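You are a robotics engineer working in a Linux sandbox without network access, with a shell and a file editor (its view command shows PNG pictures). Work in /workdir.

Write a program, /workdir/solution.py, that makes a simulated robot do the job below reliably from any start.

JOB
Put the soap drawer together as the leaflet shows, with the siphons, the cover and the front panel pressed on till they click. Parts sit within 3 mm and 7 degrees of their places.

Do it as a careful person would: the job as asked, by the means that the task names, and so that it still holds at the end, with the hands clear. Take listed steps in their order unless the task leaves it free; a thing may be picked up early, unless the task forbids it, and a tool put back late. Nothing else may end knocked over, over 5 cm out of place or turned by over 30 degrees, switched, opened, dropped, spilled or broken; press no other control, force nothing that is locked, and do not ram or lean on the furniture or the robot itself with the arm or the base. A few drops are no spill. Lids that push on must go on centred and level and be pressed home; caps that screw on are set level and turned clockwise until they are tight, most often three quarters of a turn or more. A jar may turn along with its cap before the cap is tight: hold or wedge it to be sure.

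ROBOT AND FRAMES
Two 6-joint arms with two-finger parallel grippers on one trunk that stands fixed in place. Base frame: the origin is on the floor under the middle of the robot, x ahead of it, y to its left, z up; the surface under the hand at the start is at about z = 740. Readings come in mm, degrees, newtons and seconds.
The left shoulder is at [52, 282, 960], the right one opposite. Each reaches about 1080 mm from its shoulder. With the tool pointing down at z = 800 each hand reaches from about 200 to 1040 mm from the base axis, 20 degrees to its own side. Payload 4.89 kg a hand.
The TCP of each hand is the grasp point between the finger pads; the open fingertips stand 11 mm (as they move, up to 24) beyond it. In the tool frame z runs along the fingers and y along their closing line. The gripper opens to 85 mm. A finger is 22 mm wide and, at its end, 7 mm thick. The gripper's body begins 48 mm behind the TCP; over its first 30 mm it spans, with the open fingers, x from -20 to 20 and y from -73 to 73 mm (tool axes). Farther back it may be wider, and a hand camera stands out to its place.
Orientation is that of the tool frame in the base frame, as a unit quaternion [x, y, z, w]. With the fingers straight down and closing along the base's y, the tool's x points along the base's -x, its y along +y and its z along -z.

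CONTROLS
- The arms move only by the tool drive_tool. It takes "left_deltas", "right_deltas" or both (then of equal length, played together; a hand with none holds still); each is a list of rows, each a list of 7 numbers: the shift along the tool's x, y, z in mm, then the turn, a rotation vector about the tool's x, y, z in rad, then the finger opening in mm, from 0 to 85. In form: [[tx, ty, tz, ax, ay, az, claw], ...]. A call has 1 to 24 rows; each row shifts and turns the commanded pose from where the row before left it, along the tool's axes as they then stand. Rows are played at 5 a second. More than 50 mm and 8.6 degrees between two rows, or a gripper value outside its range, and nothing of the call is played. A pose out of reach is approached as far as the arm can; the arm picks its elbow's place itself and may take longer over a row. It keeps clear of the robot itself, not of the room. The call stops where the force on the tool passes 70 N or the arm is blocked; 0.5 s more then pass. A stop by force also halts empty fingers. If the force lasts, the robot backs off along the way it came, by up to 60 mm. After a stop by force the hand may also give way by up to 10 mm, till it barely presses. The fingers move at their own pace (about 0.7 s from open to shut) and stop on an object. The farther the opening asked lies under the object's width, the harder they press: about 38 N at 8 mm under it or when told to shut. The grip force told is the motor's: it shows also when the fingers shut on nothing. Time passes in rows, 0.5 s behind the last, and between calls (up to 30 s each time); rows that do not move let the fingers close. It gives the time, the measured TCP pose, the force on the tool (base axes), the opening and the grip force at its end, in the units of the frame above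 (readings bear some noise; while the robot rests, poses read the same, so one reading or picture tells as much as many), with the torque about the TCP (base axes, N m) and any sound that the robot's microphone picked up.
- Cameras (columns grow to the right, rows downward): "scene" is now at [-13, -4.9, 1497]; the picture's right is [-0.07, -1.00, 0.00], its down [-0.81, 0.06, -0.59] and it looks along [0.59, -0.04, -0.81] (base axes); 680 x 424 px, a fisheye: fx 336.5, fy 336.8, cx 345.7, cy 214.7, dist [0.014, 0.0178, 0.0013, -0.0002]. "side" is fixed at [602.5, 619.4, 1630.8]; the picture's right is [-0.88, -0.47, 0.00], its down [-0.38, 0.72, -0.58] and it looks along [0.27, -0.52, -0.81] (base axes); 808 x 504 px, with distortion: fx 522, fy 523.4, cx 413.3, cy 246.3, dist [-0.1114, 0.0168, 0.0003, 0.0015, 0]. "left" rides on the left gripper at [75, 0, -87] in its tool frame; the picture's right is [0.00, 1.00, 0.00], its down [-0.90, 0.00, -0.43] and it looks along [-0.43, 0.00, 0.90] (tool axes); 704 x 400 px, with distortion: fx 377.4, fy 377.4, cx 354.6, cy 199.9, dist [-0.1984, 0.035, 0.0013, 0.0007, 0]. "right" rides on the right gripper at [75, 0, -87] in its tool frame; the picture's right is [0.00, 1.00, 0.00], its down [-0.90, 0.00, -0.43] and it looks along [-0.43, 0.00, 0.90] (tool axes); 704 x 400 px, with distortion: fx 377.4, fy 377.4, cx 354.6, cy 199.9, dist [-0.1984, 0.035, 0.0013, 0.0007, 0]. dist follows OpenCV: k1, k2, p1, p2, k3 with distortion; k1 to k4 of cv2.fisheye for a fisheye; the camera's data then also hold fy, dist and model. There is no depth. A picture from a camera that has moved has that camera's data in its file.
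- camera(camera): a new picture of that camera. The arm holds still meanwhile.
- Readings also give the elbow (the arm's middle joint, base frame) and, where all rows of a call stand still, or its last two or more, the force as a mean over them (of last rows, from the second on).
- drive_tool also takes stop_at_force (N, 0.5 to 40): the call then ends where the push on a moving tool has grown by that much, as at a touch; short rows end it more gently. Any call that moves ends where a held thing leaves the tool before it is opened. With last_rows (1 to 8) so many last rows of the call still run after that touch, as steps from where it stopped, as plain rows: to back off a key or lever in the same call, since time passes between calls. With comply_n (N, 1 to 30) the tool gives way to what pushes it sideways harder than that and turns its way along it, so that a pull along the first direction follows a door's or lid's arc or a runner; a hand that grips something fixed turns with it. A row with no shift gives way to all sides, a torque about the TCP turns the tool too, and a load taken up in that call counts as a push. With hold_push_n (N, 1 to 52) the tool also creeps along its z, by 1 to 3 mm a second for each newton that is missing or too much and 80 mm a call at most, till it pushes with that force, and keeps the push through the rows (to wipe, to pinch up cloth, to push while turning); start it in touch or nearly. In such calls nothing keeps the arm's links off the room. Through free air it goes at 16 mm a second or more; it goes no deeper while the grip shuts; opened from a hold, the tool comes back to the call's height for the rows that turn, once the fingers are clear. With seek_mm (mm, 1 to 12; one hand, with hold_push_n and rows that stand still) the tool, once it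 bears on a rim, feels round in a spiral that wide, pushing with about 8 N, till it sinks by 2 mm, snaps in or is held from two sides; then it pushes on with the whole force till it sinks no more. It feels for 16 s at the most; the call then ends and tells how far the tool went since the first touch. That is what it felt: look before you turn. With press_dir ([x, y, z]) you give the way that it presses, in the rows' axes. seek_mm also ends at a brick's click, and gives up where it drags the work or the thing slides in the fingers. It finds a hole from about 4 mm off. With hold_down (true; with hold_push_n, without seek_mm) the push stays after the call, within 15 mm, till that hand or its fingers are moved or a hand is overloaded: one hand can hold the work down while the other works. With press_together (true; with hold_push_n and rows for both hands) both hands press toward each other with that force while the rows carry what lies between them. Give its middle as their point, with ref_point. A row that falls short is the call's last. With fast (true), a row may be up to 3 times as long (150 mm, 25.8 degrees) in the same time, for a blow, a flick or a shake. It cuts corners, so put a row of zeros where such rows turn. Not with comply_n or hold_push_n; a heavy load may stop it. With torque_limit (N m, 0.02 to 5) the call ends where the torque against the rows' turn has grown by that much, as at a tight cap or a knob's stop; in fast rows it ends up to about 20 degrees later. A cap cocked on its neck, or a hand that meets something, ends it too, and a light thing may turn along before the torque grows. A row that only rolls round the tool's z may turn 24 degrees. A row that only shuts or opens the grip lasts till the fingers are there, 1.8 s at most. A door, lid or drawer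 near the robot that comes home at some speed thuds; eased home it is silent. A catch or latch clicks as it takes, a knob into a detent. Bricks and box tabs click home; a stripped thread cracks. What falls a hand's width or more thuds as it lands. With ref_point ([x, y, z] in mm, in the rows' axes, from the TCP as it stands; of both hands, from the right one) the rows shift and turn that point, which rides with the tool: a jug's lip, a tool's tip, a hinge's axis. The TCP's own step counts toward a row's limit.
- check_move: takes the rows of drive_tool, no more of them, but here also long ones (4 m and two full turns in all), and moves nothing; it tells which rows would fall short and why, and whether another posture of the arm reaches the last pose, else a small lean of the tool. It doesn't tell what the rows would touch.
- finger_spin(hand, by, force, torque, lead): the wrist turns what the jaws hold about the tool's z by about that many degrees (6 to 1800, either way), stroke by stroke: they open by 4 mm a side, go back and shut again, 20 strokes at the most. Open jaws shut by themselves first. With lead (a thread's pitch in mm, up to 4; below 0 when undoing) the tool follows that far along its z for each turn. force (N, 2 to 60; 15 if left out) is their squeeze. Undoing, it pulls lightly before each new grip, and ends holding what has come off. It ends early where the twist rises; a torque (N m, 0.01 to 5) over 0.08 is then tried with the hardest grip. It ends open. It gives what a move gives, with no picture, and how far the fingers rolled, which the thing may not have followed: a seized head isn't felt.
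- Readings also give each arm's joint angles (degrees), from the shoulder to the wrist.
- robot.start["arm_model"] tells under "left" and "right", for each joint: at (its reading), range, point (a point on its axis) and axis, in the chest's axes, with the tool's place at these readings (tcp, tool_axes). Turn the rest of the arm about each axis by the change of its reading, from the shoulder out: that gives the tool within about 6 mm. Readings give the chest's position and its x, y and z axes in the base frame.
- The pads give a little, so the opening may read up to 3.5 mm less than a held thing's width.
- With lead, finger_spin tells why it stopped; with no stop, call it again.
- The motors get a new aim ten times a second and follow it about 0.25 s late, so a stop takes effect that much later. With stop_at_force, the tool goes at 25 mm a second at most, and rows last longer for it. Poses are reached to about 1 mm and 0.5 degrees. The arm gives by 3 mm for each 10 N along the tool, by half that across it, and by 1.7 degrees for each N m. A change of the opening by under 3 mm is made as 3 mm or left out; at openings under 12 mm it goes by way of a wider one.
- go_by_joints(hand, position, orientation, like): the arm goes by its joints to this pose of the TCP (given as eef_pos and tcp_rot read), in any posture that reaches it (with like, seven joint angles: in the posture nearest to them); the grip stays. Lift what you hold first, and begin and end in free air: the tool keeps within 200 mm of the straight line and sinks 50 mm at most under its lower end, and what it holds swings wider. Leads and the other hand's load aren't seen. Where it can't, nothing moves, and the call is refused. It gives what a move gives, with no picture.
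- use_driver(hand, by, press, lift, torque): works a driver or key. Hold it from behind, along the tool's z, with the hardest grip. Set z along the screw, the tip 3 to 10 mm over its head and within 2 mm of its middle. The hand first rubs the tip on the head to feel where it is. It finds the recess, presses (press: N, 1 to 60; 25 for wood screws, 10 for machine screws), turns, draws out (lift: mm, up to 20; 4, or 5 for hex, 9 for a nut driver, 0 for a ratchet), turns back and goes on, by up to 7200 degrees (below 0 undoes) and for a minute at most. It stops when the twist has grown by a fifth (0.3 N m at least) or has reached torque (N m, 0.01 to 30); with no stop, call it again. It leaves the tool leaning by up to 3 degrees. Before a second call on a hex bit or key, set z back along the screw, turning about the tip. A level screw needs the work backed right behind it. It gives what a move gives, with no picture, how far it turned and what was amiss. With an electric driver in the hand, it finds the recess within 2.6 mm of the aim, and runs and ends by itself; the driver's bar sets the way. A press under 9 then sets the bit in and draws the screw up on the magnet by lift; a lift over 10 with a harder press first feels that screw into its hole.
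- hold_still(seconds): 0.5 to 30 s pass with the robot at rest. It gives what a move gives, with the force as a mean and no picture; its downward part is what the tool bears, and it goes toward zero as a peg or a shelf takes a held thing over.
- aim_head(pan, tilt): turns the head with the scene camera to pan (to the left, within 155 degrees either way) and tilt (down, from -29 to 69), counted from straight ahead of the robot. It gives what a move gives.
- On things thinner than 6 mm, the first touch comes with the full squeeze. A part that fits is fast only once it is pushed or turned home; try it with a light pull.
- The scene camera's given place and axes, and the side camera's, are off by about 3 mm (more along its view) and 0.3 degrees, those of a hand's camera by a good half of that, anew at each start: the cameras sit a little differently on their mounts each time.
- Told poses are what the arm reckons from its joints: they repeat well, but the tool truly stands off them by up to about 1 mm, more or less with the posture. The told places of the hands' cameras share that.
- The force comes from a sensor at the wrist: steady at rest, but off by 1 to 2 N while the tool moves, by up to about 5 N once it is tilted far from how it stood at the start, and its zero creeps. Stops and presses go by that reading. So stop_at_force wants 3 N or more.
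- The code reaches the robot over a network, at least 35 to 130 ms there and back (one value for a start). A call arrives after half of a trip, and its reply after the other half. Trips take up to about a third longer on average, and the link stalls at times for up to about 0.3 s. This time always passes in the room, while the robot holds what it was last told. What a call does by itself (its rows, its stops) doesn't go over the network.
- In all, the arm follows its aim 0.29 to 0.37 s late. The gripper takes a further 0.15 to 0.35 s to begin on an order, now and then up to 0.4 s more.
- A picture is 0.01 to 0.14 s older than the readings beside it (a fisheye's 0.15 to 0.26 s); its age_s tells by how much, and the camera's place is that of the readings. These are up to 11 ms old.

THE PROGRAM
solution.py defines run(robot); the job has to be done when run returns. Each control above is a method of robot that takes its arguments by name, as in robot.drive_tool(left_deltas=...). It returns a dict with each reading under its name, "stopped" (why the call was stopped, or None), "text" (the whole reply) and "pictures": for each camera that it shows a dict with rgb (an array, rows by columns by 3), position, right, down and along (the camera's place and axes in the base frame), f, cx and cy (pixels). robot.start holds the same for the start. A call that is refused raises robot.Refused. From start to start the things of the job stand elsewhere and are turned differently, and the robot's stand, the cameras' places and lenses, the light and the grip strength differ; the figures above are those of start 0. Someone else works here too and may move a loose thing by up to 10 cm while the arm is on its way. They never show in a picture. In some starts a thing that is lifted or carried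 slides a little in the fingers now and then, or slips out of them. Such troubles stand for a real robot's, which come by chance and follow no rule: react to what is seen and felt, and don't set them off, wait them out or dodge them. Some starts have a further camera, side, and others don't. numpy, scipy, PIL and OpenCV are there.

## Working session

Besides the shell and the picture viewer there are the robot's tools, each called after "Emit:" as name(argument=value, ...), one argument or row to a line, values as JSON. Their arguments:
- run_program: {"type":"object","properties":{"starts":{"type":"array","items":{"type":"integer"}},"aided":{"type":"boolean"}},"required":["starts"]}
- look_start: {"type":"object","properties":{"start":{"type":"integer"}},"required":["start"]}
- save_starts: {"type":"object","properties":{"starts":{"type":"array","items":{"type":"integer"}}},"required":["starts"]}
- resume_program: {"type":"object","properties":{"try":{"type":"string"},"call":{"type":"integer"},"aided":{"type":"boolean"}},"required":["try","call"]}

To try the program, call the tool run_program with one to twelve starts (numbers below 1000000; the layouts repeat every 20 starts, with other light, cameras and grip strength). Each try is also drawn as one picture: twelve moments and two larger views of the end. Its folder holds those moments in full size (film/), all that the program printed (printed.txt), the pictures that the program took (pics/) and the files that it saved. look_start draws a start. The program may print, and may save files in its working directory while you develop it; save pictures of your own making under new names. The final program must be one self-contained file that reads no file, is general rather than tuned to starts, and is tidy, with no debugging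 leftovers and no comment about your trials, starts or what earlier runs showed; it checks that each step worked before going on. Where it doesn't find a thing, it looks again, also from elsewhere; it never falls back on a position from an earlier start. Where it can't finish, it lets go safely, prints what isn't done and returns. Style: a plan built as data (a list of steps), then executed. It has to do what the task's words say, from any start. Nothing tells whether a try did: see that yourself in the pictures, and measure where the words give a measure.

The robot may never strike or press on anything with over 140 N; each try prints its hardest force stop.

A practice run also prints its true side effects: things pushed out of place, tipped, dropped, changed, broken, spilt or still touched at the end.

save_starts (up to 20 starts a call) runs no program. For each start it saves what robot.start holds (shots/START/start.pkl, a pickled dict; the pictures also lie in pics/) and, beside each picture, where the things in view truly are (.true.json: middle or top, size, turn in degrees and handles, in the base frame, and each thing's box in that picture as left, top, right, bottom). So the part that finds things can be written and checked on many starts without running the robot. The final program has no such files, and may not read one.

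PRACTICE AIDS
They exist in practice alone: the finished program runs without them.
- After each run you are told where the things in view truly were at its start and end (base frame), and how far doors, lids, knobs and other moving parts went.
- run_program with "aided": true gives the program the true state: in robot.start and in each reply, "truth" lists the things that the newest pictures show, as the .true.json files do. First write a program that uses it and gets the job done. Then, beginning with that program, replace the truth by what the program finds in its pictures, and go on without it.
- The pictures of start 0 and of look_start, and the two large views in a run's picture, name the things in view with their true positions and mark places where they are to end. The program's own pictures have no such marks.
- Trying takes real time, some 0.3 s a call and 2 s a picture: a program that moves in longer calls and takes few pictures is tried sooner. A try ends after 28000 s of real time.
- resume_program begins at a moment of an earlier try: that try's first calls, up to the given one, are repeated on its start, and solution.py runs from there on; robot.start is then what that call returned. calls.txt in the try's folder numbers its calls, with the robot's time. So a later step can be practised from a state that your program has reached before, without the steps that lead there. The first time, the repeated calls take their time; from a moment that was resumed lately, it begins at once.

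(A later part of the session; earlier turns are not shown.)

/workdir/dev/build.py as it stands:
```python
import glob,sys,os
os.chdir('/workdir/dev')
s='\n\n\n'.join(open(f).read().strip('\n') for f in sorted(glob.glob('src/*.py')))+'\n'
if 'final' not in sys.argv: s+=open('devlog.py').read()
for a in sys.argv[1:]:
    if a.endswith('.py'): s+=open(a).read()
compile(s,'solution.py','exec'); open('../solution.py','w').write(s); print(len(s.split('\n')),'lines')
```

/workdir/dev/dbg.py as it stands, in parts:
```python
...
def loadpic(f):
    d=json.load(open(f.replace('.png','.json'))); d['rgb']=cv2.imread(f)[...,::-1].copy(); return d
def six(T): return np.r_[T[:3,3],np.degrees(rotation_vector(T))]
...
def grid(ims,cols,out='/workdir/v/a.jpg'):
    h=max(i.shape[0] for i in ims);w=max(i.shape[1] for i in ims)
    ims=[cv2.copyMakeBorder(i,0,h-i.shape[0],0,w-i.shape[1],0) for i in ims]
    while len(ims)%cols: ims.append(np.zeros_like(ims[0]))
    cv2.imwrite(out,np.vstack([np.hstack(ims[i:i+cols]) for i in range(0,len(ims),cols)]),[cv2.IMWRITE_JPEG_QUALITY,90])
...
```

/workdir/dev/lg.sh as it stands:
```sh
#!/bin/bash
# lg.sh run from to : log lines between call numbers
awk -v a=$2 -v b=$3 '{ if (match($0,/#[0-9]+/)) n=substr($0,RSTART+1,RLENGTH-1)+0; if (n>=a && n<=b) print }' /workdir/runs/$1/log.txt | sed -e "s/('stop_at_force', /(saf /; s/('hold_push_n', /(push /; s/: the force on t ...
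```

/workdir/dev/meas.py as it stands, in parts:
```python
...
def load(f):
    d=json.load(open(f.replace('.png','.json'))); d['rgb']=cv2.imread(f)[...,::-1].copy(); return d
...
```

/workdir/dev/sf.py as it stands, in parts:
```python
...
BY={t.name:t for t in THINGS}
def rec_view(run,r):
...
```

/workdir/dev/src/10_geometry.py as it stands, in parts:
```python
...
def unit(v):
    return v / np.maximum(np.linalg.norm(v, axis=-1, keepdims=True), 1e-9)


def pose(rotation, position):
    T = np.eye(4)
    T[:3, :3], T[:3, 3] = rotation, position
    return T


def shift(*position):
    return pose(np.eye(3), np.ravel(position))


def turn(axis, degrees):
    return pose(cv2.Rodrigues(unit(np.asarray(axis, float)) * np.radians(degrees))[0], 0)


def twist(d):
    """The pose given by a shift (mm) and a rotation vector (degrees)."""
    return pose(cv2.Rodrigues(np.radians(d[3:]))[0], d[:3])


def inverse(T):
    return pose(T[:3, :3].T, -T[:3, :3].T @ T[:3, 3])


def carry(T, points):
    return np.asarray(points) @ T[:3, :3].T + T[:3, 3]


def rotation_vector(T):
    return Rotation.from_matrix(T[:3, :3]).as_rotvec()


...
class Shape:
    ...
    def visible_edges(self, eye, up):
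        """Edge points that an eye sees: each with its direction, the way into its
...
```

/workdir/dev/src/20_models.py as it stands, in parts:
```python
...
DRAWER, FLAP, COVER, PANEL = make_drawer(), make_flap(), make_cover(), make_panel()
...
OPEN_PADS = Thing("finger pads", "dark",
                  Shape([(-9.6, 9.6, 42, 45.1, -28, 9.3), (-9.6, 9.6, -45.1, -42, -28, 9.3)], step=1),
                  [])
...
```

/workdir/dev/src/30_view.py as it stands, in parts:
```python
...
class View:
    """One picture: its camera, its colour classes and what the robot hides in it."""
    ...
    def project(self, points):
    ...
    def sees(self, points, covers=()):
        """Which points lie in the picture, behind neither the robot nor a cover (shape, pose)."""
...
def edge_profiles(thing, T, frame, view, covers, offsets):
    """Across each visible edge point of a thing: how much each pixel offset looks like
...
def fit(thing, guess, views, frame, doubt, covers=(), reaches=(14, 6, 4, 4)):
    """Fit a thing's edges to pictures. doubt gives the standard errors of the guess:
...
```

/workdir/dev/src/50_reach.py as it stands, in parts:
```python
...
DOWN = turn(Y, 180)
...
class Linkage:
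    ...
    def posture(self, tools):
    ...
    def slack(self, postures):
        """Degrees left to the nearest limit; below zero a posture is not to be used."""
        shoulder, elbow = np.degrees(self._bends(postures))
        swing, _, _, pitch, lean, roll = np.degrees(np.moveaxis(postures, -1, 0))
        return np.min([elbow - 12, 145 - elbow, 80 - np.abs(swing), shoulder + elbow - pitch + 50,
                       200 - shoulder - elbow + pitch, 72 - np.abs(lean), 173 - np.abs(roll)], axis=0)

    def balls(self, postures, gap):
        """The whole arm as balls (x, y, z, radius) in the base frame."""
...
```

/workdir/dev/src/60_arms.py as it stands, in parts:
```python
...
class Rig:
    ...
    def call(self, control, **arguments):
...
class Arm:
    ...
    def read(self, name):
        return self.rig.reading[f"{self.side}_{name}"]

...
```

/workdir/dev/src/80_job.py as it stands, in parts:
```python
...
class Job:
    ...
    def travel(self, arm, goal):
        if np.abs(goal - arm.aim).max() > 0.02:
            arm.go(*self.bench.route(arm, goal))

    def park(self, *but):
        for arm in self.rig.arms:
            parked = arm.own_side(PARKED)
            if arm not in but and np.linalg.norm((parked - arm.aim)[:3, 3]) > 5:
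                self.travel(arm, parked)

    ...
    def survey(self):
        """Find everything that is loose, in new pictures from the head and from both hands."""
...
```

```bash
cd /workdir/dev && python3 sf.py 009_start40:22 009_start40:25 009_start40:29:flap 009_start41:25:flap 009_start41:27:flap 009_start40:29:drawer 2>&1 | tail -2; cd ..; dev/lg.sh 009_start42 68 78 140; dev/lg.sh 009_start42 274 286 140; grep -h -A1 "fit#.* flap" runs/00[89]*/log.txt | grep "fit#2[5-9] flap" | cut -c1-70 | head -30
```

```text
 #68 t170.9 r rows5 [617.9, 193.4, 807.4] F [0.5, -1.2, -1.6] gap 14.1 
 fit#69 blue siphon u1.00 d [ 0.6 0. -0.8 -0. 0.2 -0. ] at [648.7 198.6 791.7]
 #70 t176.4 r rows23 [671.3, 204.9, 831.6] F [0.5, 1.8, -0.8] gap 14.1 
 fit#71 blue siphon u0.95 d [-0.8 0.6 -0. -0.1 -0.3 -0.1] at [678.4 200. 797.5]
 #72 t177.6 r rows2 [672.6, 205.0, 827.4] F [0.6, 2.1, -0.8] gap 14.1 
 #73 t178.7 r rows7 (saf 6.0) [672.8, 204.9, 815.3] F [1.0, 1.9, -0.5] gap 0.0 stopped in row 3 (right hand): the held thing left the tool
 let_go blue siphon in drawer [-352.5 -48.6 16.3 -0. -0.1 42.3]
 #74 t180.1 r rows2 [672.8, 204.9, 815.5] F [0.6, 1.9, -0.6] gap 12.0 
 #75 t182.0 r rows6 [646.1, 220.1, 854.9] F [0.9, 1.8, -0.6] gap 12.0 
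 fit#76 blue siphon u0.00 d [0. 0. 0. 0. 0. 0.] at [680. 200. 763.]
MISHAP the blue siphon is not where it was
 #77 t183.6 r rows7 [632.5, 228.0, 874.5] F [0.9, 1.9, -0.6] gap 12.0 right hand out of reach, approached as far as the arm can: row 4 (row 
 #78 t189.1 r rows24 [622.4, -265.8, 1016.6] F [0.4, 1.6, 0.1] gap 12.0 
 fit#274 front panel u0.91 d [ 0.7 -0.7 2.1 0.2 0.2 -0.3] at [ 740.7 -380.7 817.1]
HANDLING front panel ('right', 23.6, 'lean 55', 'cost 9.8', array([ 740., -380., 740., -0., -0., -150.]))
 #275 t595.4 r rows2 [717.7, -341.2, 859.1] F [1.3, 3.5, 0.6] gap 35.7 
 #276 t600.9 r rows24 [698.6, -399.3, 960.5] F [0.1, -0.1, -0.4] gap 35.7 
 #277 t603.6 r rows10 [692.1, -408.4, 864.2] F [0.0, -1.9, -0.4] gap 35.7 
 fit#278 front panel u0.71 d [-1. 2. 0.7 -0.2 -0. 4. ] at [ 739.8 -378.7 817.8]
 #279 t604.8 r rows2 [700.5, -405.1, 853.8] F [-0.2, -2.3, 0.0] gap 35.7 
 #280 t607.2 r rows9 (saf 6.0) [717.3, -393.0, 824.9] F [-0.3, -2.1, -0.4] gap 35.7 
 fit#281 front panel u0.96 d [ 0.7 -0.5 -0.8 -0. 0.1 -1. ] at [ 740.5 -379.1 817. ]
 #282 t609.0 r rows2 [717.3, -393.0, 825.0] F [0.2, -2.5, -0.1] gap 24.0 
 #283 t610.9 r rows5 [717.1, -393.0, 859.8] F [0.2, -2.1, -1.6] gap 24.0 
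 fit#284 front panel u0.96 d [ 0.3 0.5 2.3 -0.1 -0.4 -0.2] at [ 739.9 -377.1 850.9]
 #285 t615.4 r rows24 [740.0, -389.3, 884.9] F [-0.6, -5.5, 0.6] gap 0.0 stopped in row 18 (right hand): the held thing left the tool
MISHAP the right hand was stopped in row 18 (right hand): the held thing left the tool
 #286 t617.5 r rows7 [754.0, -421.3, 920.2] F [-0.3, -5.5, 1.0] gap 0.0 
    fit#25 flap u0.89 d [-1.4 -0.   2.1  0.3 -2.9  0.4] at [995.1 285.
    fit#27 flap u0.85 d [-0.5  0.2  0.5  0.1 -1.8  0.4] at [816.6 175.
    fit#25 flap u0.90 d [-2.2 -0.4  1.5  0.6 -1.9 -0.3] at [806.7 246.
    fit#27 flap u0.77 d [ 0.1  1.7 -0.6 -0.1 -0.8  0.3] at [647.   55.
    fit#26 flap u0.81 d [-1.7 -0.4  2.  -0.6 -2.3  0.2] at [756.5  79.
    fit#29 flap u0.80 d [-1.8  0.2 -0.1  0.1 -1.  -0.6] at [764.5 -93.
    fit#25 flap u0.88 d [-1.   0.2  1.9 -0.4 -3.3  0.5] at [995.9 285.
    fit#27 flap u0.90 d [ 0.5 -0.4 -2.2 -0.  -2.3  0.1] at [813.9 175.
    fit#29 flap u0.88 d [ 0.1 -0.3 -0.3  0.1  0.1  0.2] at [815.5 175.
    fit#25 flap u0.86 d [-1.  -0.2  1.3 -1.1 -1.2  0.4] at [902.8 161.
    fit#27 flap u0.90 d [-0.5  0.2 -0.6  0.5  0.2 -0.2] at [809.1 -26.
    fit#25 flap u0.86 d [-0.2  0.  -0.7  0.1 -0.6  0.3] at [883.  131.
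    fit#28 flap u0.83 d [-0.6  1.8 -0.1 -0.1  2.2 -0.5] at [ 796.7 -10
    fit#25 flap u0.88 d [-0.6  0.3 -0.6  0.3  0.3  0.2] at [800.4 196.
    fit#26 flap u0.88 d [-1.4 -0.   1.7 -0.2 -1.9  0.3] at [921.2  75.
    fit#25 flap u0.85 d [-0.3 -0.1 -1.3  0.1 -1.4 -0.5] at [717.3 303.
    fit#27 flap u0.87 d [-0.7  0.   1.9 -0.3  0.   0.4] at [697.8 146.
    fit#29 flap u0.86 d [-0.1 -0.2 -0.3 -0.  -0.   0.1] at [697.6 147.
    fit#25 flap u0.88 d [-1.9  0.7  1.4  0.2 -2.   0.2] at [741.7 171.
    fit#27 flap u0.86 d [-0.3 -0.5  0.5 -0.2 -0.1  0. ] at [661.  -77.
    fit#26 flap u0.84 d [ 1.   0.1 -1.3 -0.7 -0.8  0.4] at [735.   54.
    fit#28 flap u0.84 d [-0.7 -0.5 -1.   0.4  0.1 -0.2] at [718.7 -84.
    fit#25 flap u0.85 d [-1.6 -0.2  1.2 -0.1 -1.3  0.5] at [934.2 294.
    fit#27 flap u0.79 d [-1.1 -0.2  5.1  0.  -0.1 -0.4] at [848.8  98.
    fit#29 flap u0.77 d [-0.4 -0.3  0.9 -0.   0.1  0.1] at [848.1  98.
    fit#25 flap u0.84 d [-2.3 -0.9  3.4 -0.3 -2.3  0.2] at [831.5 171.
    fit#27 flap u0.85 d [-0.3  0.3  0.2 -0.  -0.1 -0.3] at [794.4 -20.
```

View /workdir/v/a.jpg

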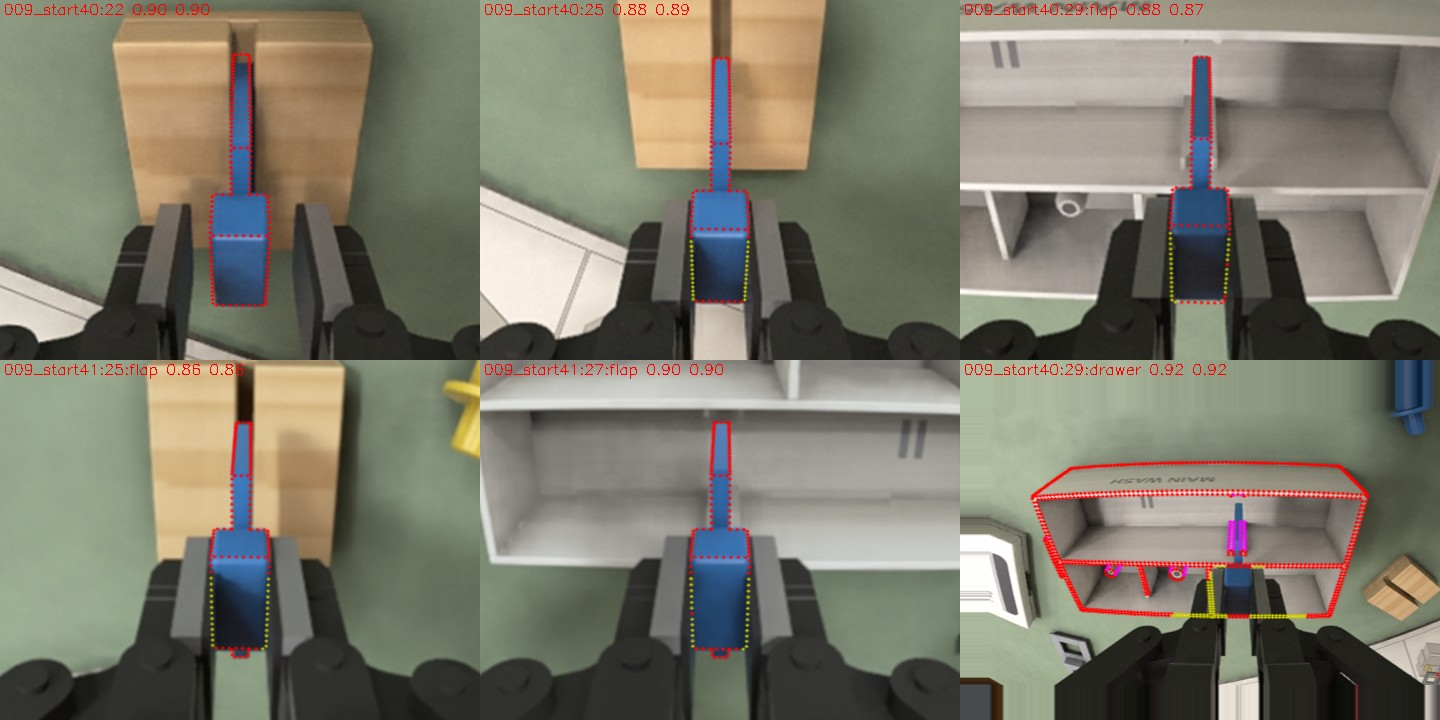

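```bash
cd /workdir/dev && cat > ih.py <<'E'
import sys; sys.argv,runs=sys.argv[:1],sys.argv[1:]
__name__='x'; exec(open('sf.py').read())
np.set_printoptions(precision=1)
for run in runs:
    R=pickle.load(open(f'../runs/{run}/fits.pkl','rb')); out=[]; line=None
    for r in R:
        if r['doubt'][1]==0.5:
            d=six(inverse(r['frame'])@r['pose']@inverse(r['guess'])@r['frame'])
            if line is None: line=f"{r['thing'][:6]}"
            line+=f" #{r['tag'][0]} {d[0]:.1f},{d[2]:.1f},{d[4]:.1f}°"
        elif r['thing']!='drawer' and line: out.append(line); line=None
    print(run,' | '.join(out+[line or '']))
E
python3 ih.py 008_start0 009_start42 009_start46 009_start47 009_start50 009_start51; grep -h "CHECK\|snap" ../runs/009*/log.txt | awk '/snap/{printf "%s ",$6} /CHECK/{print}' | sed 's/CHECK//; s/)//' | sort -k2,2 -k1,1 | tr '\n' ';'
```

```text
008_start0 flap #25 -1.4,2.1,-2.9° #27 -0.5,0.5,-1.8° #31 -1.1,1.1,1.3° #35 -0.1,-0.2,-0.1° #39 0.4,0.2,0.3° #43 0.2,-0.3,-0.6° #47 0.2,-0.4,-0.1° #51 -0.6,0.7,0.6° #55 4.9,-0.9,-4.9° #57 -1.4,2.1,1.5° #59 -1.8,3.5,1.5° #64 2.1,-4.1,-1.7° #66 -0.6,1.5,0.3° #70 -1.4,3.4,1.4° #72 2.3,-4.4,-1.8° #74 -1.8,3.9,1.6° | blue s #89 0.3,-1.1,0.4° #92 -1.1,1.1,-0.3° | blue s #107 -1.6,1.0,0.7° #109 -0.9,0.9,0.4° | yellow #127 0.5,-1.2,-1.0° #127 0.7,-1.4,-1.0° | yellow #153 0.5,0.4,0.4° #153 0.3,0.3,1.1° #156 0.8,0.6,0.5° #156 0.6,0.6,0.9° | yellow #183 0.0,-0.5,-0.1° #183 0.0,-0.6,0.1°
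009_start42 flap #25 -0.2,-0.7,-0.6° #28 -0.6,-0.1,2.2° | blue s #43 -0.0,-0.6,-0.1° | blue s #69 0.6,-0.8,0.2° #71 -0.8,-0.0,-0.3° | blue s #102 0.0,-0.9,-0.1° #104 -0.6,0.7,-0.2° | blue s #119 0.0,0.1,0.1° #121 -0.1,0.5,0.7° | yellow #140 0.5,-1.1,0.5° #143 -0.2,-0.6,0.4° | yellow #159 0.9,-0.9,0.2° #161 0.5,0.8,0.3° | yellow #179 0.8,2.0,0.2° #181 -0.8,0.2,0.1° | cover #198 -0.4,0.5,-0.0° | cover #223 0.0,0.8,0.1° #225 0.4,-0.3,-0.5° #225 0.4,-0.3,-0.5° | front  #241 0.0,2.0,0.2° | front  #265 -0.1,0.4,0.2° #268 -0.0,-0.4,-0.8° | front  #284 0.3,2.3,-0.4° | front  #309 -0.2,-0.8,0.0° #312 -0.9,0.4,-0.1° | front  #328 -0.9,-0.0,0.2° #331 -2.8,3.4,-0.5° | front  #347 0.7,-0.0,0.0° #349 1.0,0.5,-0.3° | 
009_start46 flap #25 -0.3,-1.3,-1.4° #27 -0.7,1.9,0.0° #29 -0.1,-0.3,-0.0° #33 -0.0,0.0,-0.1° #37 0.0,-0.0,0.2° | blue s #53 -1.4,-0.5,-0.8° | blue s #80 -0.1,-0.2,-0.0° #83 1.0,-0.1,0.4° | blue s #100 0.1,1.1,-0.1° #102 0.6,2.3,0.0° #104 0.2,0.3,0.0° | yellow #140 -0.0,-1.2,0.5° #143 -0.5,-1.0,-1.4° | 
009_start47 flap #25 -1.9,1.4,-2.0° #27 -0.3,0.5,-0.1° | blue s #44 -0.4,1.3,0.0° #46 -0.2,-0.0,0.3° | yellow #64 0.7,-0.2,1.2° #66 -1.4,-1.1,-1.0° | yellow #81 -0.9,1.5,0.2° #83 -0.6,0.5,0.2° | cover #122 0.4,-0.5,0.2° #124 -0.5,0.1,0.0° | front  #140 -0.1,-1.2,-0.3° #143 -1.5,1.7,0.7° #145 -0.5,-0.2,0.3° #147 -0.6,0.1,0.3° | 
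009_start50 flap #25 -1.6,1.2,-1.3° #27 -1.1,5.1,-0.1° #29 -0.4,0.9,0.1° #33 0.1,-0.2,0.1° #37 -0.3,0.1,0.2° #41 0.0,-0.1,-0.1° | blue s #55 -0.1,-0.3,0.8° #57 0.2,-0.7,-0.1° | blue s #72 -0.7,1.0,0.0° #74 0.5,-0.3,-0.2° #76 -0.1,-0.1,-0.0° | yellow #94 -0.5,-0.2,1.2° #96 -0.4,-0.9,-0.0° | yellow #111 -0.8,1.2,0.1° #113 -0.8,-1.2,0.4° | cover #133 1.3,0.2,0.1° #135 0.4,-0.2,0.2° | front  #154 0.4,-0.9,-0.2° #157 1.0,-0.7,0.2° | front  #175 -0.4,-0.9,-0.2° #178 0.2,1.3,-2.5° | front  #192 0.1,0.7,0.4° #195 1.3,3.7,2.6° #197 -0.2,0.3,-0.0° | 
009_start51 flap #25 -2.3,3.4,-2.3° #27 -0.3,0.2,-0.1° | blue s #44 -0.9,-0.8,1.2° #46 0.0,-0.4,-0.4° | blue s #61 -0.8,0.9,0.2° #64 1.0,-0.3,-0.1° #66 0.3,-0.0,0.1° | yellow #104 -0.6,0.4,1.5° #106 -1.2,-1.1,-0.2° | yellow #123 -0.4,0.0,-0.1° #126 0.5,-0.1,0.1° | cover #143 -0.2,-0.2,-0.1° #145 0.3,-0.3,-0.3° | front  #162 0.6,1.2,-0.0° #164 -0.7,-0.3,0.0° | 
20.0  blue siphon 2.4 0.9;20.0  blue siphon 2.6 0.7;20.0  blue siphon 3.7 1.6;36.0  blue siphon 2.1 2.6;36.0  blue siphon 2.2 1.0;36.0  blue siphon 2.5 0.8;36.0  blue siphon 2.8 1.0;20.0  cover 0.8 0.1;20.0  cover 0.9 0.1;20.0  cover 1.2 0.3;36.0  cover 1.0 0.3;36.0  cover 1.0 0.3;36.0  cover 1.2 0.2;20.0  front panel 1.4 0.1;20.0  front panel 1.8 0.2;20.0  front panel 2.6 0.6;20.0  front panel 2.8 0.5;20.0  front panel 2.9 0.3;20.0  front panel 3.1 0.9;36.0  yellow siphon 1.2 1.1;36.0  yellow siphon 1.5 0.1;36.0  yellow siphon 2.1 0.6;36.0  yellow siphon 2.9 1.4;36.0  yellow siphon 3.1 0.8;52.0  yellow siphon 1.0 0.6; flap 1.5 4.1; flap 2.0 0.8; flap 2.1 0.9; flap 2.2 1.3; flap 2.2 1.4; flap 2.3 0.5; flap 2.3 0.7;
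```

```bash
cd /workdir && ls runs/009_start43/pics/*.png | tail -12 | xargs -n1 basename | tr '\n' ' '; python3 - <<'E'
import cv2,glob,sys
sys.argv=['x']; __name__='x'; exec(open('/workdir/dev/sf.py').read())
ims=[]
for run,c in (('009_start43',(643,-23,767)),('009_start44',(740,-100,767))):
    fs=[f for f in sorted(glob.glob(f'runs/{run}/pics/*.png'))]
    sc=[i for i,f in enumerate(fs) if 'scene' in f][-1]
    for f in (fs[sc+1],fs[sc+3],fs[-1]):
        v=View(loadpic(f)); p=v.project(np.array(c,float))
        ims.append(cv2.resize(cv2.getRectSubPix(cv2.imread(f),(320,240),tuple(map(float,p))),None,fx=1.4,fy=1.4,interpolation=cv2.INTER_CUBIC))
grid(ims,3)
E
```

```text
032_left.png 038_scene.png 042_left.png 044_left.png 048_right.png 051_right.png 055_scene.png 057_left.png 060_left.png 064_right.png 066_right.png 072_left.png 
```

View /workdir/v/a.jpg

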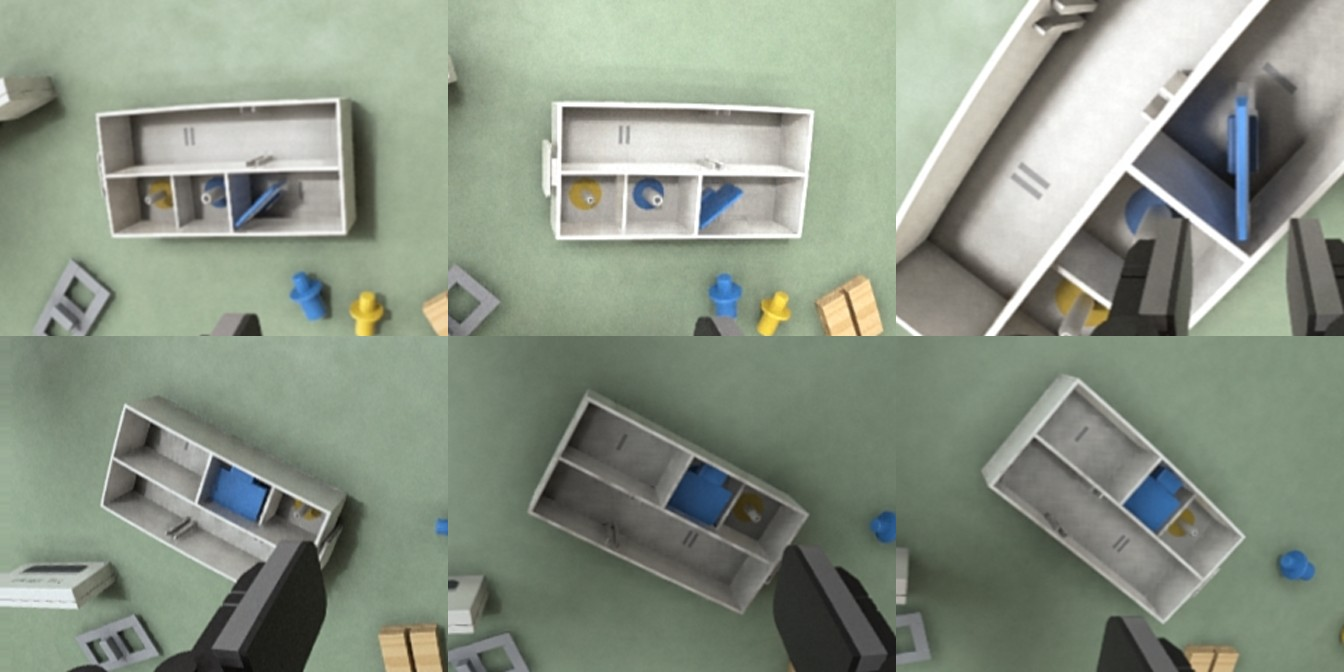

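```bash
cd /workdir/dev && cat > he.py <<'E'
import sys; sys.argv,runs=sys.argv[:1],sys.argv[1:]
__name__='x'; exec(open('sf.py').read())
for run in runs:
    R=pickle.load(open(f'../runs/{run}/fits.pkl','rb')); prev=None
    for r in R:
        if r['doubt'][1]==0.5:
            v=rec_view(run,r); F=r['frame']; C=inverse(F)@pose(v.axes.T,v.eye)
            s=''
            if prev and prev[0]['thing']==r['thing'] and r['tag'][0]-prev[0]['tag'][0]<6:
                # image motion of the part and of the fingers
                th=BY[r['thing']]; p0=prev[1].project(carry(prev[0]['pose'],th.shape.points))
                v.eye,v.axes=prev[1].eye,prev[1].axes
                q=fit(th,prev[0]['pose'],[v],prev[0]['frame'],r['doubt']); q0=fit(th,prev[0]['pose'],[prev[1]],prev[0]['frame'],r['doubt'])
                m=v.project(carry(q.pose,th.shape.points))-v.project(carry(q0.pose,th.shape.points)); s=f'px {m.mean(0)} max {abs(m).max():.1f}'
                v=rec_view(run,r)
            print(r['tag'],r['thing'][:6],C[:3,3],np.degrees(rotation_vector(C)),s); prev=(r,v)
E
python3 he.py 009_start42 | cut -c1-120
```

```text
(25, 'left') flap [  74.58    1.44 -106.1 ] [-19.89 -19.88  88.37] 
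(28, 'left') flap [  75.73    2.96 -106.03] [-20.1  -20.05  88.37] px [0.83 0.06] max 1.7
(43, 'left') blue s [  73.92    2.35 -105.36] [-19.93 -19.99  88.31] 
(69, 'right') blue s [  72.8     2.31 -104.74] [-19.94 -20.04  88.47] 
(71, 'right') blue s [  71.62    2.46 -104.56] [-20.06 -19.98  88.4 ] px [ 0.76 -0.54] max 0.8
(102, 'right') blue s [  72.81    2.1  -104.57] [-19.94 -19.99  88.4 ] 
(104, 'right') blue s [  72.02    1.27 -104.07] [-19.95 -19.92  88.39] px [ 0.23 -0.27] max 0.4
(119, 'right') blue s [  72.65    2.03 -104.15] [-20.09 -19.93  88.47] 
(121, 'right') blue s [  72.65    1.52 -104.34] [-19.85 -19.89  88.42] px [-0.35  0.16] max 0.7
(140, 'left') yellow [  74.75    1.2  -105.89] [-19.83 -19.95  88.4 ] 
(143, 'left') yellow [  74.51    2.93 -105.89] [-19.92 -20.03  88.34] px [0.1  0.05] max 0.4
(159, 'left') yellow [  75.06    1.42 -106.12] [-19.92 -19.97  88.48] 
(161, 'left') yellow [  75.13    2.27 -106.31] [-19.92 -20.05  88.44] px [-0.   -2.93] max 3.1
(179, 'right') yellow [  72.78    2.07 -104.06] [-19.89 -19.89  88.39] 
(181, 'right') yellow [  72.29    1.54 -104.1 ] [-19.95 -19.96  88.47] px [-0.07  0.07] max 0.2
(198, 'right') cover [  72.52    1.95 -104.13] [-19.88 -19.9   88.37] 
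(223, 'right') cover [  72.48    2.01 -104.24] [-19.94 -19.84  88.53] 
(225, 'right') cover [  72.92    1.87 -104.51] [-19.9  -19.98  88.42] px [-0.07 -0.2 ] max 0.7
(225, 'right') cover [  72.92    1.87 -104.51] [-19.9  -19.98  88.42] px [0. 0.] max 0.0
(241, 'right') front  [  71.19    1.33 -103.66] [-20.01 -20.01  88.4 ] 
(265, 'right') front  [ 72.34   1.36 -95.18] [-19.91 -19.91  88.47] 
(268, 'right') front  [ 71.98   1.26 -95.89] [-19.88 -19.99  88.32] px [-0.85  1.31] max 2.8
(284, 'right') front  [  72.88    2.17 -103.82] [-19.92 -19.94  88.45] 
(309, 'right') front  [ 72.58   1.33 -95.91] [-19.86 -20.03  88.33] 
(312, 'right') front  [ 71.79   2.77 -95.63] [-20.08 -19.94  88.36] px [ 0.76 -0.26] max 2.3
(328, 'right') front  [  72.57    2.34 -104.5 ] [-19.89 -19.97  88.4 ] 
(331, 'right') front  [  71.64    1.13 -104.1 ] [-20.04 -19.92  88.55] px [-0.35 -0.92] max 8.0
(347, 'right') front  [  72.2     3.01 -103.9 ] [-20.   -19.93  88.39] 
(349, 'right') front  [  72.72    2.06 -103.91] [-19.91 -19.87  88.39] px [-0.08 -0.85] max 2.3
```

```bash
cd /workdir/dev && cat > he2.py <<'E'
import sys; sys.argv,runs=sys.argv[:1],sys.argv[1:]
__name__='x'; exec(open('sf.py').read())
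for run in runs:
  R=pickle.load(open(f'../runs/{run}/fits.pkl','rb'))
  for side in ('left','right'):
    A=[];B=[];W=[]
    for r in R:
        if r['doubt'][1]==0.5 and r['tag'][1]==side:
            v=rec_view(run,r); F=r['frame']
            n=r['tag'][0]; ln=[l for l in open(f'../runs/{run}/log.txt') if l.startswith(f'  #{n-1} ')][0]; tcp=np.array(eval(ln[ln.index('['):ln.index(']')+1]))
            A.append(np.c_[F[:3,:3],np.eye(3)]); B.append(v.eye-tcp)
            C0=pose(np.array([[0,1,0],[-np.cos(np.radians(25.5)),0,-np.sin(np.radians(25.5))],[-np.sin(np.radians(25.5)),0,np.cos(np.radians(25.5))]]).T,0)
            W.append(np.degrees(rotation_vector(pose(v.axes.T,0)@inverse(F@C0))))
    if len(A)<6: continue
    A=np.vstack(A)
    for B in (np.concatenate(B),np.concatenate(W)):
        x=np.linalg.lstsq(A,B,rcond=.05)[0]; x0=np.linalg.lstsq(A[:,:3],B)[0]
        print(run,side,len(A)//3,x,'res %.2f'%(A@x-B).std(),'tool only %.2f'%(A[:,:3]@x0-B).std())
E
python3 he2.py 009_start42 009_start50 009_start41
```

```text
009_start42 left 7 [ 75.16   2.08 -87.73   0.51  -0.69   0.85] res 0.13 tool only 0.52
009_start42 left 7 [ 0.01  0.04 -0.01 -0.03  0.08 -0.02] res 0.03 tool only 0.06
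009_start42 right 22 [ 71.98   1.98 -86.87  -0.75  -0.21  -0.15] res 0.16 tool only 0.32
009_start42 right 22 [-0.    0.03 -0.04  0.    0.06 -0.08] res 0.04 tool only 0.06
009_start50 left 17 [ 73.29  -2.07 -88.83  -0.71  -0.66   0.96] res 0.19 tool only 0.41
009_start50 left 17 [ 0.01 -0.    0.02  0.02 -0.04  0.05] res 0.05 tool only 0.06
009_start50 right 7 [ 72.77  -2.25 -86.25  -0.06   0.8   -0.2 ] res 0.13 tool only 0.31
009_start50 right 7 [ 0.01  0.04  0.02  0.04 -0.02  0.05] res 0.04 tool only 0.04
009_start41 left 12 [ 72.2   -0.81 -88.45  -0.57   0.55   0.97] res 0.15 tool only 0.41
009_start41 left 12 [-0.    0.01 -0.01 -0.05 -0.09 -0.06] res 0.04 tool only 0.05
```

```bash
cd /workdir/dev && cat > ins.py <<'E'
import sys,re,glob,numpy as np
for run in sys.argv[1:]:
  for d in sorted(glob.glob(f'/workdir/runs/{run}*')):
    out=[];goal=None;cur=[]
    for l in open(d+'/log.txt'):
        if 'line_up goal' in l: goal=float(l.split('[')[1].split(']')[0].split()[2])
        elif goal and 'stop_at_force' in l: cur.append('%.0f'%(float(l.split('[')[1].split(']')[0].split(',')[2])-goal)); goal=None
        elif 'let_go' in l and cur:
            v=l.split('[')[1].split(']')[0].split(); out.append(l.split()[1][:4]+' '+','.join(cur)+f'({v[0]},{v[1]})'); cur=[]
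    print(d.split('/')[-1],' '.join(out),','.join(cur))
E
python3 ins.py 008 009
cat > he3.py <<'E'
import sys; sys.argv,runs=sys.argv[:1],sys.argv[1:]
__name__='x'; exec(open('sf.py').read())
np.set_printoptions(precision=1)
for run in runs:
  R=pickle.load(open(f'../runs/{run}/fits.pkl','rb'))
  for side in ('left','right'):
    A=[];B=[];D=[];F=None
    for r in R:
        if r['tag'][1]!=side: continue
        n=r['tag'][0]
        if r['doubt'][1]==0.5:
            F=(n,r['frame']); ln=[l for l in open(f'../runs/{run}/log.txt') if l.startswith(f'  #{n-1} ')][0]; tcp=np.array(eval(ln[ln.index('['):ln.index(']')+1]))
            A.append(np.c_[F[1][:3,:3],np.eye(3)]); B.append(r['eye']-tcp)
        elif r['thing']=='drawer' and F and F[0]==n: D.append(np.r_[(r['eye']-tcp)@F[1][:3,:3],r['pose'][2,3]-740])
    if D: D=np.array(D); print(run,side,len(D),D.mean(0),'sd %.1f'%D[:,3].std())
E
python3 he3.py $(ls ../runs | grep -E '^00[89]')
```

```text
008_start0 flap 48,47,48,47,48,48,48,48,50,-2(-30.4,-25.3) blue -2(20.2,26.9) 
008_start5 flap -1(-29.4,-27.2) blue -1(20.,26.9) yell -1(80.,27.1) cove 2(49.3,27.2) fron -1(122.4,0.1) 
008_start8 flap -1(-29.8,-26.1) blue -0(20.4,26.9) yell -1(80.7,26.4) cove 2(49.3,27.4) fron -2(122.6,-0.) 
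009_start40  50,50,50,26,29,50,51,50,50,27
009_start41 flap -2(-29.4,-28.4) blue -2(18.5,26.2) yell -2(77.4,28.3) cove 2(48.8,26.3) fron 1(122.2,0.8) 
009_start42 flap -2(-30.,-26.2) blue -2(20.8,27.4) yell -1(79.4,28.6) cove 2(49.7,27.9) fron 0(121.8,0.4) 
009_start43  
009_start44  
009_start46 flap 48,47,-3(-30.3,-25.6) blue -1(20.5,27.6) 
009_start47 flap -2(-30.7,-27.8) blue -1(20.5,28.) yell -2(79.5,27.1) cove 2(49.7,27.1) fron -1(122.7,0.9) 
009_start49 flap -2(-30.6,-26.7) blue -2(19.3,27.5) yell -2(78.2,26.4) cove 2(48.8,27.1) fron 48,48,48,48,49,48,49,-0(121.4,-0.9) 
009_start50 flap 47,47,47,-3(-29.9,-26.5) blue -1(20.,27.9) yell -0(79.5,27.9) cove 2(48.7,28.1) fron -1(122.,0.3) 
009_start51 flap -4(-29.5,-27.4) blue -1(19.1,27.4) yell -1(79.7,27.) cove 2(49.7,28.) fron 0(122.,-0.5) 
008_start0 left 16 [ 74.5   1.6 -89.1   1.5] sd 0.2
008_start5 left 6 [ 74.7   1.4 -88.7   2.3] sd 0.2
008_start8 left 5 [ 74.2   1.4 -88.3   1.7] sd 0.7
008_start8 right 2 [ 73.2  -0.7 -89.4   2.5] sd 0.1
009_start40 left 11 [ 74.3  -0.7 -88.2   0.5] sd 0.1
009_start41 left 3 [ 72.4  -0.3 -89.6   3.1] sd 0.2
009_start41 right 2 [ 77.7  -0.6 -89.7   1.4] sd 0.2
009_start42 left 1 [ 75.7   3.  -88.5   2.2] sd 0.0
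009_start42 right 4 [ 72.6   1.8 -86.8   2.2] sd 0.1
009_start46 left 4 [ 75.   -2.1 -89.1  -0.6] sd 0.3
009_start46 right 2 [ 77.7  -1.  -90.3   0.1] sd 0.0
009_start47 left 2 [ 75.5   0.9 -87.5  -0.5] sd 0.1
009_start47 right 5 [ 74.9   0.9 -87.1  -0.3] sd 0.2
009_start49 right 13 [ 74.3   0.3 -88.8   2.5] sd 0.3
009_start50 left 8 [ 73.3  -2.6 -89.8   2.3] sd 0.2
009_start50 right 3 [ 73.5  -1.8 -86.2  -0. ] sd 0.2
009_start51 left 1 [ 75.9  -0.  -88.3  -0. ] sd 0.0
009_start51 right 5 [ 72.5  -2.2 -88.5   2.3] sd 0.2
```

```bash
cd /workdir/dev && cat > e4.py <<'E'

def run(robot):
    job = Job(robot); job.survey(); D = job.bench.loose[DRAWER]; out = []
    for arm in job.rig.arms:
        job.park(arm)
        for h, yaw, lean in [(100,0,0),(100,90,0),(100,150,0),(180,150,10),(180,60,10),(180,-30,10),(180,-120,10),(100,-150,0),(100,-90,0),(100,-30,0),(120,0,25),(330,0,10)]:
            T = shift(D[:3, 3] + 55 * Z) @ turn(Z, yaw) @ turn(Y, -lean) @ shift(0, 0, h - 20) @ DOWN
            if arm.linkage.slack(arm.linkage.posture(T)) < 0: continue
            try: job.travel(arm, T)
            except Mishap: continue
            p = job.rig.call('camera', camera=arm.side)['pictures'][arm.side]
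            out.append((arm.side, arm.tool, p, arm.balls()))
    _pickle.dump((D, out, job.rig.table_hues), open('cal.pkl', 'wb'))
E
python3 build.py e4.py
```

```text
1334 lines
```

Emit:
run_program(
  starts=[41,46,49],
)

```text
start 41: the program ran to its end; ended at 124 s after 64 calls; force stops 0; side effects: none; picture: runs/010_start41/film.png
truly, at the start (base frame, mm): soap drawer middle [765.0, -34.0, 767.0], turned 151.0 degrees; liquid flap middle [900.0, 162.0, 771.0], turned -98.0 degrees; softener siphon middle [733.0, 126.0, 755.0], turned 149.0 degrees; bleach siphon middle [881.0, 246.0, 754.0], turned 151.0 degrees; siphon cover middle [828.0, -387.0, 751.0], turned -61.0 degrees; drawer front panel middle [714.0, -345.0, 776.0], turned -164.0 degrees; slotted block middle [900.0, 162.0, 749.0], turned -98.0 degrees
truly, at the end (base frame, mm): soap drawer middle [765.0, -34.0, 767.0], turned 151.0 degrees; liquid flap middle [900.0, 162.0, 771.0], turned -98.0 degrees; softener siphon middle [733.0, 126.0, 755.0], turned 149.0 degrees; bleach siphon middle [881.0, 246.0, 754.0], turned 151.0 degrees; siphon cover middle [828.0, -387.0, 751.0], turned -61.0 degrees; drawer front panel middle [714.0, -345.0, 776.0], turned -164.0 degrees; slotted block middle [900.0, 162.0, 749.0], turned -98.0 degrees

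start 46: the program ran to its end; ended at 127 s after 62 calls; force stops 0; side effects: none; picture: runs/010_start46/film.png
truly, at the start (base frame, mm): soap drawer middle [702.0, 104.0, 767.0], turned -123.0 degrees; liquid flap middle [716.0, 304.0, 771.0], turned -104.0 degrees; softener siphon middle [610.0, 275.0, 755.0], turned -8.0 degrees; bleach siphon middle [559.0, 367.0, 763.0], turned -90.0 degrees; siphon cover middle [704.0, -182.0, 751.0], turned 32.0 degrees; drawer front panel middle [566.0, -220.0, 776.0], turned -143.0 degrees; slotted block middle [716.0, 304.0, 749.0], turned -104.0 degrees
truly, at the end (base frame, mm): soap drawer middle [702.0, 104.0, 767.0], turned -123.0 degrees; liquid flap middle [716.0, 304.0, 771.0], turned -104.0 degrees; softener siphon middle [610.0, 275.0, 755.0], turned -8.0 degrees; bleach siphon middle [559.0, 367.0, 763.0], turned -90.0 degrees; siphon cover middle [704.0, -182.0, 751.0], turned 32.0 degrees; drawer front panel middle [566.0, -220.0, 776.0], turned -143.0 degrees; soap drawer leaflet middle [945.0, 105.0, 873.0], turned -95.0 degrees; slotted block middle [716.0, 304.0, 749.0], turned -104.0 degrees

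start 49: the program ran to its end; ended at 131 s after 63 calls; force stops 0; side effects: none; picture: runs/010_start49/film.png
truly, at the start (base frame, mm): soap drawer middle [677.0, -101.0, 767.0], turned 163.0 degrees; liquid flap middle [733.0, 56.0, 771.0], turned -104.0 degrees; softener siphon middle [606.0, 121.0, 763.0], turned -102.0 degrees; bleach siphon middle [587.0, 181.0, 754.0], turned -145.0 degrees; siphon cover middle [848.0, -319.0, 751.0], turned -74.0 degrees; drawer front panel middle [740.0, -308.0, 776.0], turned -153.0 degrees; slotted block middle [733.0, 56.0, 749.0], turned -104.0 degrees
truly, at the end (base frame, mm): soap drawer middle [677.0, -101.0, 767.0], turned 163.0 degrees; liquid flap middle [733.0, 56.0, 771.0], turned -104.0 degrees; softener siphon middle [606.0, 121.0, 763.0], turned -102.0 degrees; bleach siphon middle [587.0, 181.0, 754.0], turned -145.0 degrees; siphon cover middle [848.0, -319.0, 751.0], turned -74.0 degrees; drawer front panel middle [740.0, -308.0, 776.0], turned -153.0 degrees; slotted block middle [733.0, 56.0, 749.0], turned -104.0 degrees
```

```bash
cd /workdir/dev && cat > cal.py <<'E'
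import sys; sys.argv,runs=sys.argv[:1],sys.argv[1:]
__name__='x'; exec(open('sf.py').read())
from scipy.optimize import least_squares
import copy
def corr(th,T,v):
    off=np.arange(-3,3.1,.5); resp,sl=edge_profiles(th,T,T,v,(),off)
    iT=inverse(T); p,al,inw,top,out=th.shape.visible_edges(carry(iT,v.eye),iT[:3,2]); u=v.sees(carry(T,p))&(out|(top&(th.shading>0))); p,al,inw,top=p[u],al[u],inw[u],top[u]
    P=carry(T,p); px=v.project(P); t=unit(v.project(carry(T,p+.1*al))-px); n=t[:,::-1]*[1,-1]; n*=-np.sign((n*(v.project(carry(T,p+.1*inw))-px)).sum(1,keepdims=True))
    k=resp.argmax(1); ok=(k>0)&(k<len(off)-1)&(resp.max(1)>1); i=np.flatnonzero(ok); k=k[ok]; a,b,c=resp[i,k-1],resp[i,k],resp[i,k+1]
    return p[ok],n[ok],(px[ok]*n[ok]).sum(1)+off[k]+.25*(c-a)/(2*b-a-c)
a=np.radians(25.5); C0=pose(np.array([[0,1,0],[-np.cos(a),0,-np.sin(a)],[-np.sin(a),0,np.cos(a)]]).T,(75,0,-87))
for run in runs:
  D,out,hues=pickle.load(open(f'../runs/{run}/cal.pkl','rb'))
  for side in ('left','right'):
    O=[]
    for s,tool,pic,balls in out:
        if s!=side: continue
        v=View(pic,0.0,balls,hues[s]); q=fit(DRAWER,D,[v],D,(4,4,4,1,1,1),reaches=(20,10,6,4,4))
        if q.support>.7: O.append((tool,v,corr(DRAWER,q.pose,v)))
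    v=View(pic if s==side else [o for o in out if o[0]==side][-1][2]); tool=[o for o in out if o[0]==side][-1][1]
    q=fit(OPEN_PADS,tool,[v],tool,(2,2,3,.01,.01,.01),reaches=(20,12,6,4)); PAD=(tool,v,corr(OPEN_PADS,q.pose,v))
    def cam(x,tool,v,told):
        w=copy.copy(v); C=(pose(v.axes.T,v.eye) if told else tool@C0); C=shift(tool[:3,:3]@x[:3])@C@twist(np.r_[0,0,0,x[3:6]]); w.eye,w.axes=C[:3,3],C[:3,:3].T; w.focal=v.focal*(1+x[6]/100); w.centre=v.centre+x[7:9]; return w
    def res(x,told): return np.concatenate([(cam(x,t,v,told).project(carry(D@twist(np.r_[x[9:12],0,0,x[12]]),p))*n).sum(1)-m+x[13] for t,v,(p,n,m) in O])
    for name,free,told in (('told t',[0,1,2],1),('tool t',[0,1,2],0),('tool tr',[0,1,2,3,4,5],0),('tool all',list(range(9)),0)):
        idx=free+[9,10,11,12,13]
        def ex(y): x=np.zeros(14); x[idx]=y; return x
        r=least_squares(lambda y:res(ex(y),told),np.zeros(len(idx)),loss='soft_l1',f_scale=1); x=ex(r.x)
        t,v,(p,n,m)=PAD; w=cam(x,t,v,told); rp=least_squares(lambda y:(w.project(carry(t,p+y))*n).sum(1)-m,np.zeros(3),loss='soft_l1')
        print(run[-2:],side[0],len(O),name,'rms %.2f'%np.median(abs(r.fun)),x[free],'D',x[9:12],'pad',rp.x)
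E
python3 cal.py 010_start41 010_start46 010_start49
```

```text
41 l 10 told t rms 0.25 [-1.75 -0.26  0.1 ] D [ 0.28  0.3  -1.12] pad [0.6  0.6  1.61]
41 l 10 tool t rms 0.26 [-1.7  -0.29 -1.42] D [-0.14  0.47 -0.75] pad [0.56 0.12 1.12]
41 l 10 tool tr rms 0.23 [-2.06 -0.62 -1.28  0.1   0.05  0.19] D [-0.12  0.47 -1.03] pad [ 0.35 -0.26  1.37]
41 l 10 tool all rms 0.22 [-2.06 -0.5  -0.9   0.45 -0.48  0.29 -0.19 -3.29 -2.69] D [-0.11  0.46 -0.87] pad [ 0.26 -0.3   1.61]
41 r 12 told t rms 0.25 [ 2.73 -0.41 -0.04] D [-0.05  0.51 -3.53] pad [-0.37 -0.08  3.13]
41 r 12 tool t rms 0.25 [ 3.02 -0.53 -0.24] D [ 0.91  1.1  -3.65] pad [ 0.65 -0.14  3.  ]
41 r 12 tool tr rms 0.23 [ 3.17  0.38 -0.31 -0.04 -0.26  0.36] D [ 0.92  1.09 -3.52] pad [ 0.77 -0.09  2.84]
41 r 12 tool all rms 0.22 [ 2.98  0.53  0.55  0.12 -0.47  0.47 -0.41 -1.04 -1.48] D [ 0.93  1.08 -3.4 ] pad [ 0.65 -0.13  3.26]
46 l 12 told t rms 0.33 [ 0.01 -2.24 -0.78] D [-1.49 -0.72  2.29] pad [-0.22  0.74 -0.41]
46 l 12 tool t rms 0.29 [ 0.04 -2.17 -1.8 ] D [-0.53 -0.19  1.73] pad [ 0.15 -0.2  -0.06]
46 l 12 tool tr rms 0.22 [ 0.81 -1.85 -1.93 -0.23 -0.06 -0.16] D [-0.53 -0.19  2.18] pad [ 0.61  0.13 -0.49]
46 l 12 tool all rms 0.22 [ 0.84 -1.9  -1.74  0.08  0.01 -0.19 -0.06  0.39 -2.25] D [-0.53 -0.19  2.22] pad [ 0.55  0.14 -0.34]
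46 r 10 told t rms 0.24 [ 1.48 -0.89 -3.03] D [-0.24  0.74  2.66] pad [-0.36 -0.05  0.22]
46 r 10 tool t rms 0.35 [ 1.68 -0.75 -3.31] D [-0.61 -0.07  2.68] pad [ 0.49  0.46 -0.2 ]
46 r 10 tool tr rms 0.29 [ 1.27 -1.65 -3.24  0.12  0.23 -0.04] D [-0.62 -0.07  2.46] pad [0.26 0.07 0.01]
46 r 10 tool all rms 0.29 [ 1.26 -1.68 -2.94  0.27  0.08 -0.03 -0.12 -1.04 -1.22] D [-0.62 -0.08  2.47] pad [0.21 0.06 0.19]
49 l 10 told t rms 0.29 [ 0.98  0.14 -2.12] D [1.51 0.51 0.92] pad [ 1.13 -0.5  -0.71]
49 l 10 tool t rms 0.37 [ 1.17  0.06 -2.64] D [0.48 0.12 0.31] pad [ 0.43 -0.26 -0.1 ]
49 l 10 tool tr rms 0.29 [ 1.83  1.53 -3.07 -0.19 -0.41  0.4 ] D [0.46 0.1  1.05] pad [ 0.82  0.01 -0.87]
49 l 10 tool all rms 0.28 [ 1.62  1.7  -2.04  0.14 -0.46  0.52 -0.47  0.05 -2.76] D [0.47 0.1  1.17] pad [ 0.65 -0.04 -0.39]
49 r 11 told t rms 0.29 [0.25 1.12 0.42] D [0.81 0.35 2.03] pad [0.52 0.78 2.13]
49 r 11 tool t rms 0.31 [ 0.37  1.01 -0.39] D [0.62 0.98 2.62] pad [0.66 0.24 1.33]
49 r 11 tool tr rms 0.26 [-0.19  0.65  0.17  0.17  0.08  0.03] D [0.64 1.   1.79] pad [0.32 0.02 2.11]
49 r 11 tool all rms 0.23 [-0.37  0.79  1.17  0.55 -0.11  0.14 -0.47 -0.94 -3.08] D [0.65 1.   1.94] pad [ 0.14 -0.03  2.66]
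```

```bash
cd /workdir/dev && for r in 008_start0 009_start46 009_start49 009_start50 009_start47 009_start51 009_start41; do echo -n "$r: "; python3 he.py $r | grep px | sed -E "s/\(([0-9]+), '.*'\) (....).*px/\1 \2/; s/  +/ /g" | awk '{ if ($NF>1.5) printf "%s; ", $0 }'; echo; done; cat > df.py <<'E'
import sys; sys.argv,args=sys.argv[:1],sys.argv[1:]
__name__='x'; exec(open('sf.py').read())
ims=[]
for a in args:
    run,n,m=a.split(':'); R=pickle.load(open(f'../runs/{run}/fits.pkl','rb'))
    A,B=[rec_view(run,[r for r in R if r['tag'][0]==int(k)][0]).rgb.mean(-1) for k in (n,m)]
    im=np.uint8(np.dstack([B,B,A]))[:,200:510]; im=cv2.resize(im,None,fx=1.3,fy=1.3); cv2.putText(im,a,(3,14),0,.5,(0,0,255),1); ims.append(im)
grid(ims,4)
E
python3 df.py 009_start42:159:161 009_start42:328:331 009_start50:192:195 009_start50:25:27
```

```text
008_start0: 31 flap [ 0.55 -0.08] max 2.0; 55 flap [-0.53 -5.62] max 11.2; 57 flap [-0.1 -1.78] max 4.3; 59 flap [ 0.21 -1.59] max 3.5; 64 flap [-0.28 2.49] max 5.7; 72 flap [-0.39 2.49] max 5.7; 
009_start46: 102 blue [ 0.6 -3.26] max 4.3; 143 yell [0.85 1.38] max 3.1; 
009_start49: 123 fron [-0.29 -8.27] max 11.4; 139 fron [0.14 0.95] max 3.4; 143 fron [-0.02 -0.7 ] max 1.7; 151 fron [ 0.03 -0.79] max 2.0; 
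009_start50: 27 flap [-0.05 -6.42] max 9.1; 178 fron [ 1.93 -7.06] max 46.0; 195 fron [-0.65 -7.87] max 14.0; 
009_start47: 27 flap [0.79 0.25] max 1.8; 143 fron [-0.61 3.17] max 8.6; 145 fron [ 0. -0.91] max 2.6; 
009_start51: 
009_start41: 93 yell [-1.1 0.89] max 1.9; 130 cove [-0.4 -0.97] max 3.1; 150 fron [-0.28 -4.03] max 11.5; 
```

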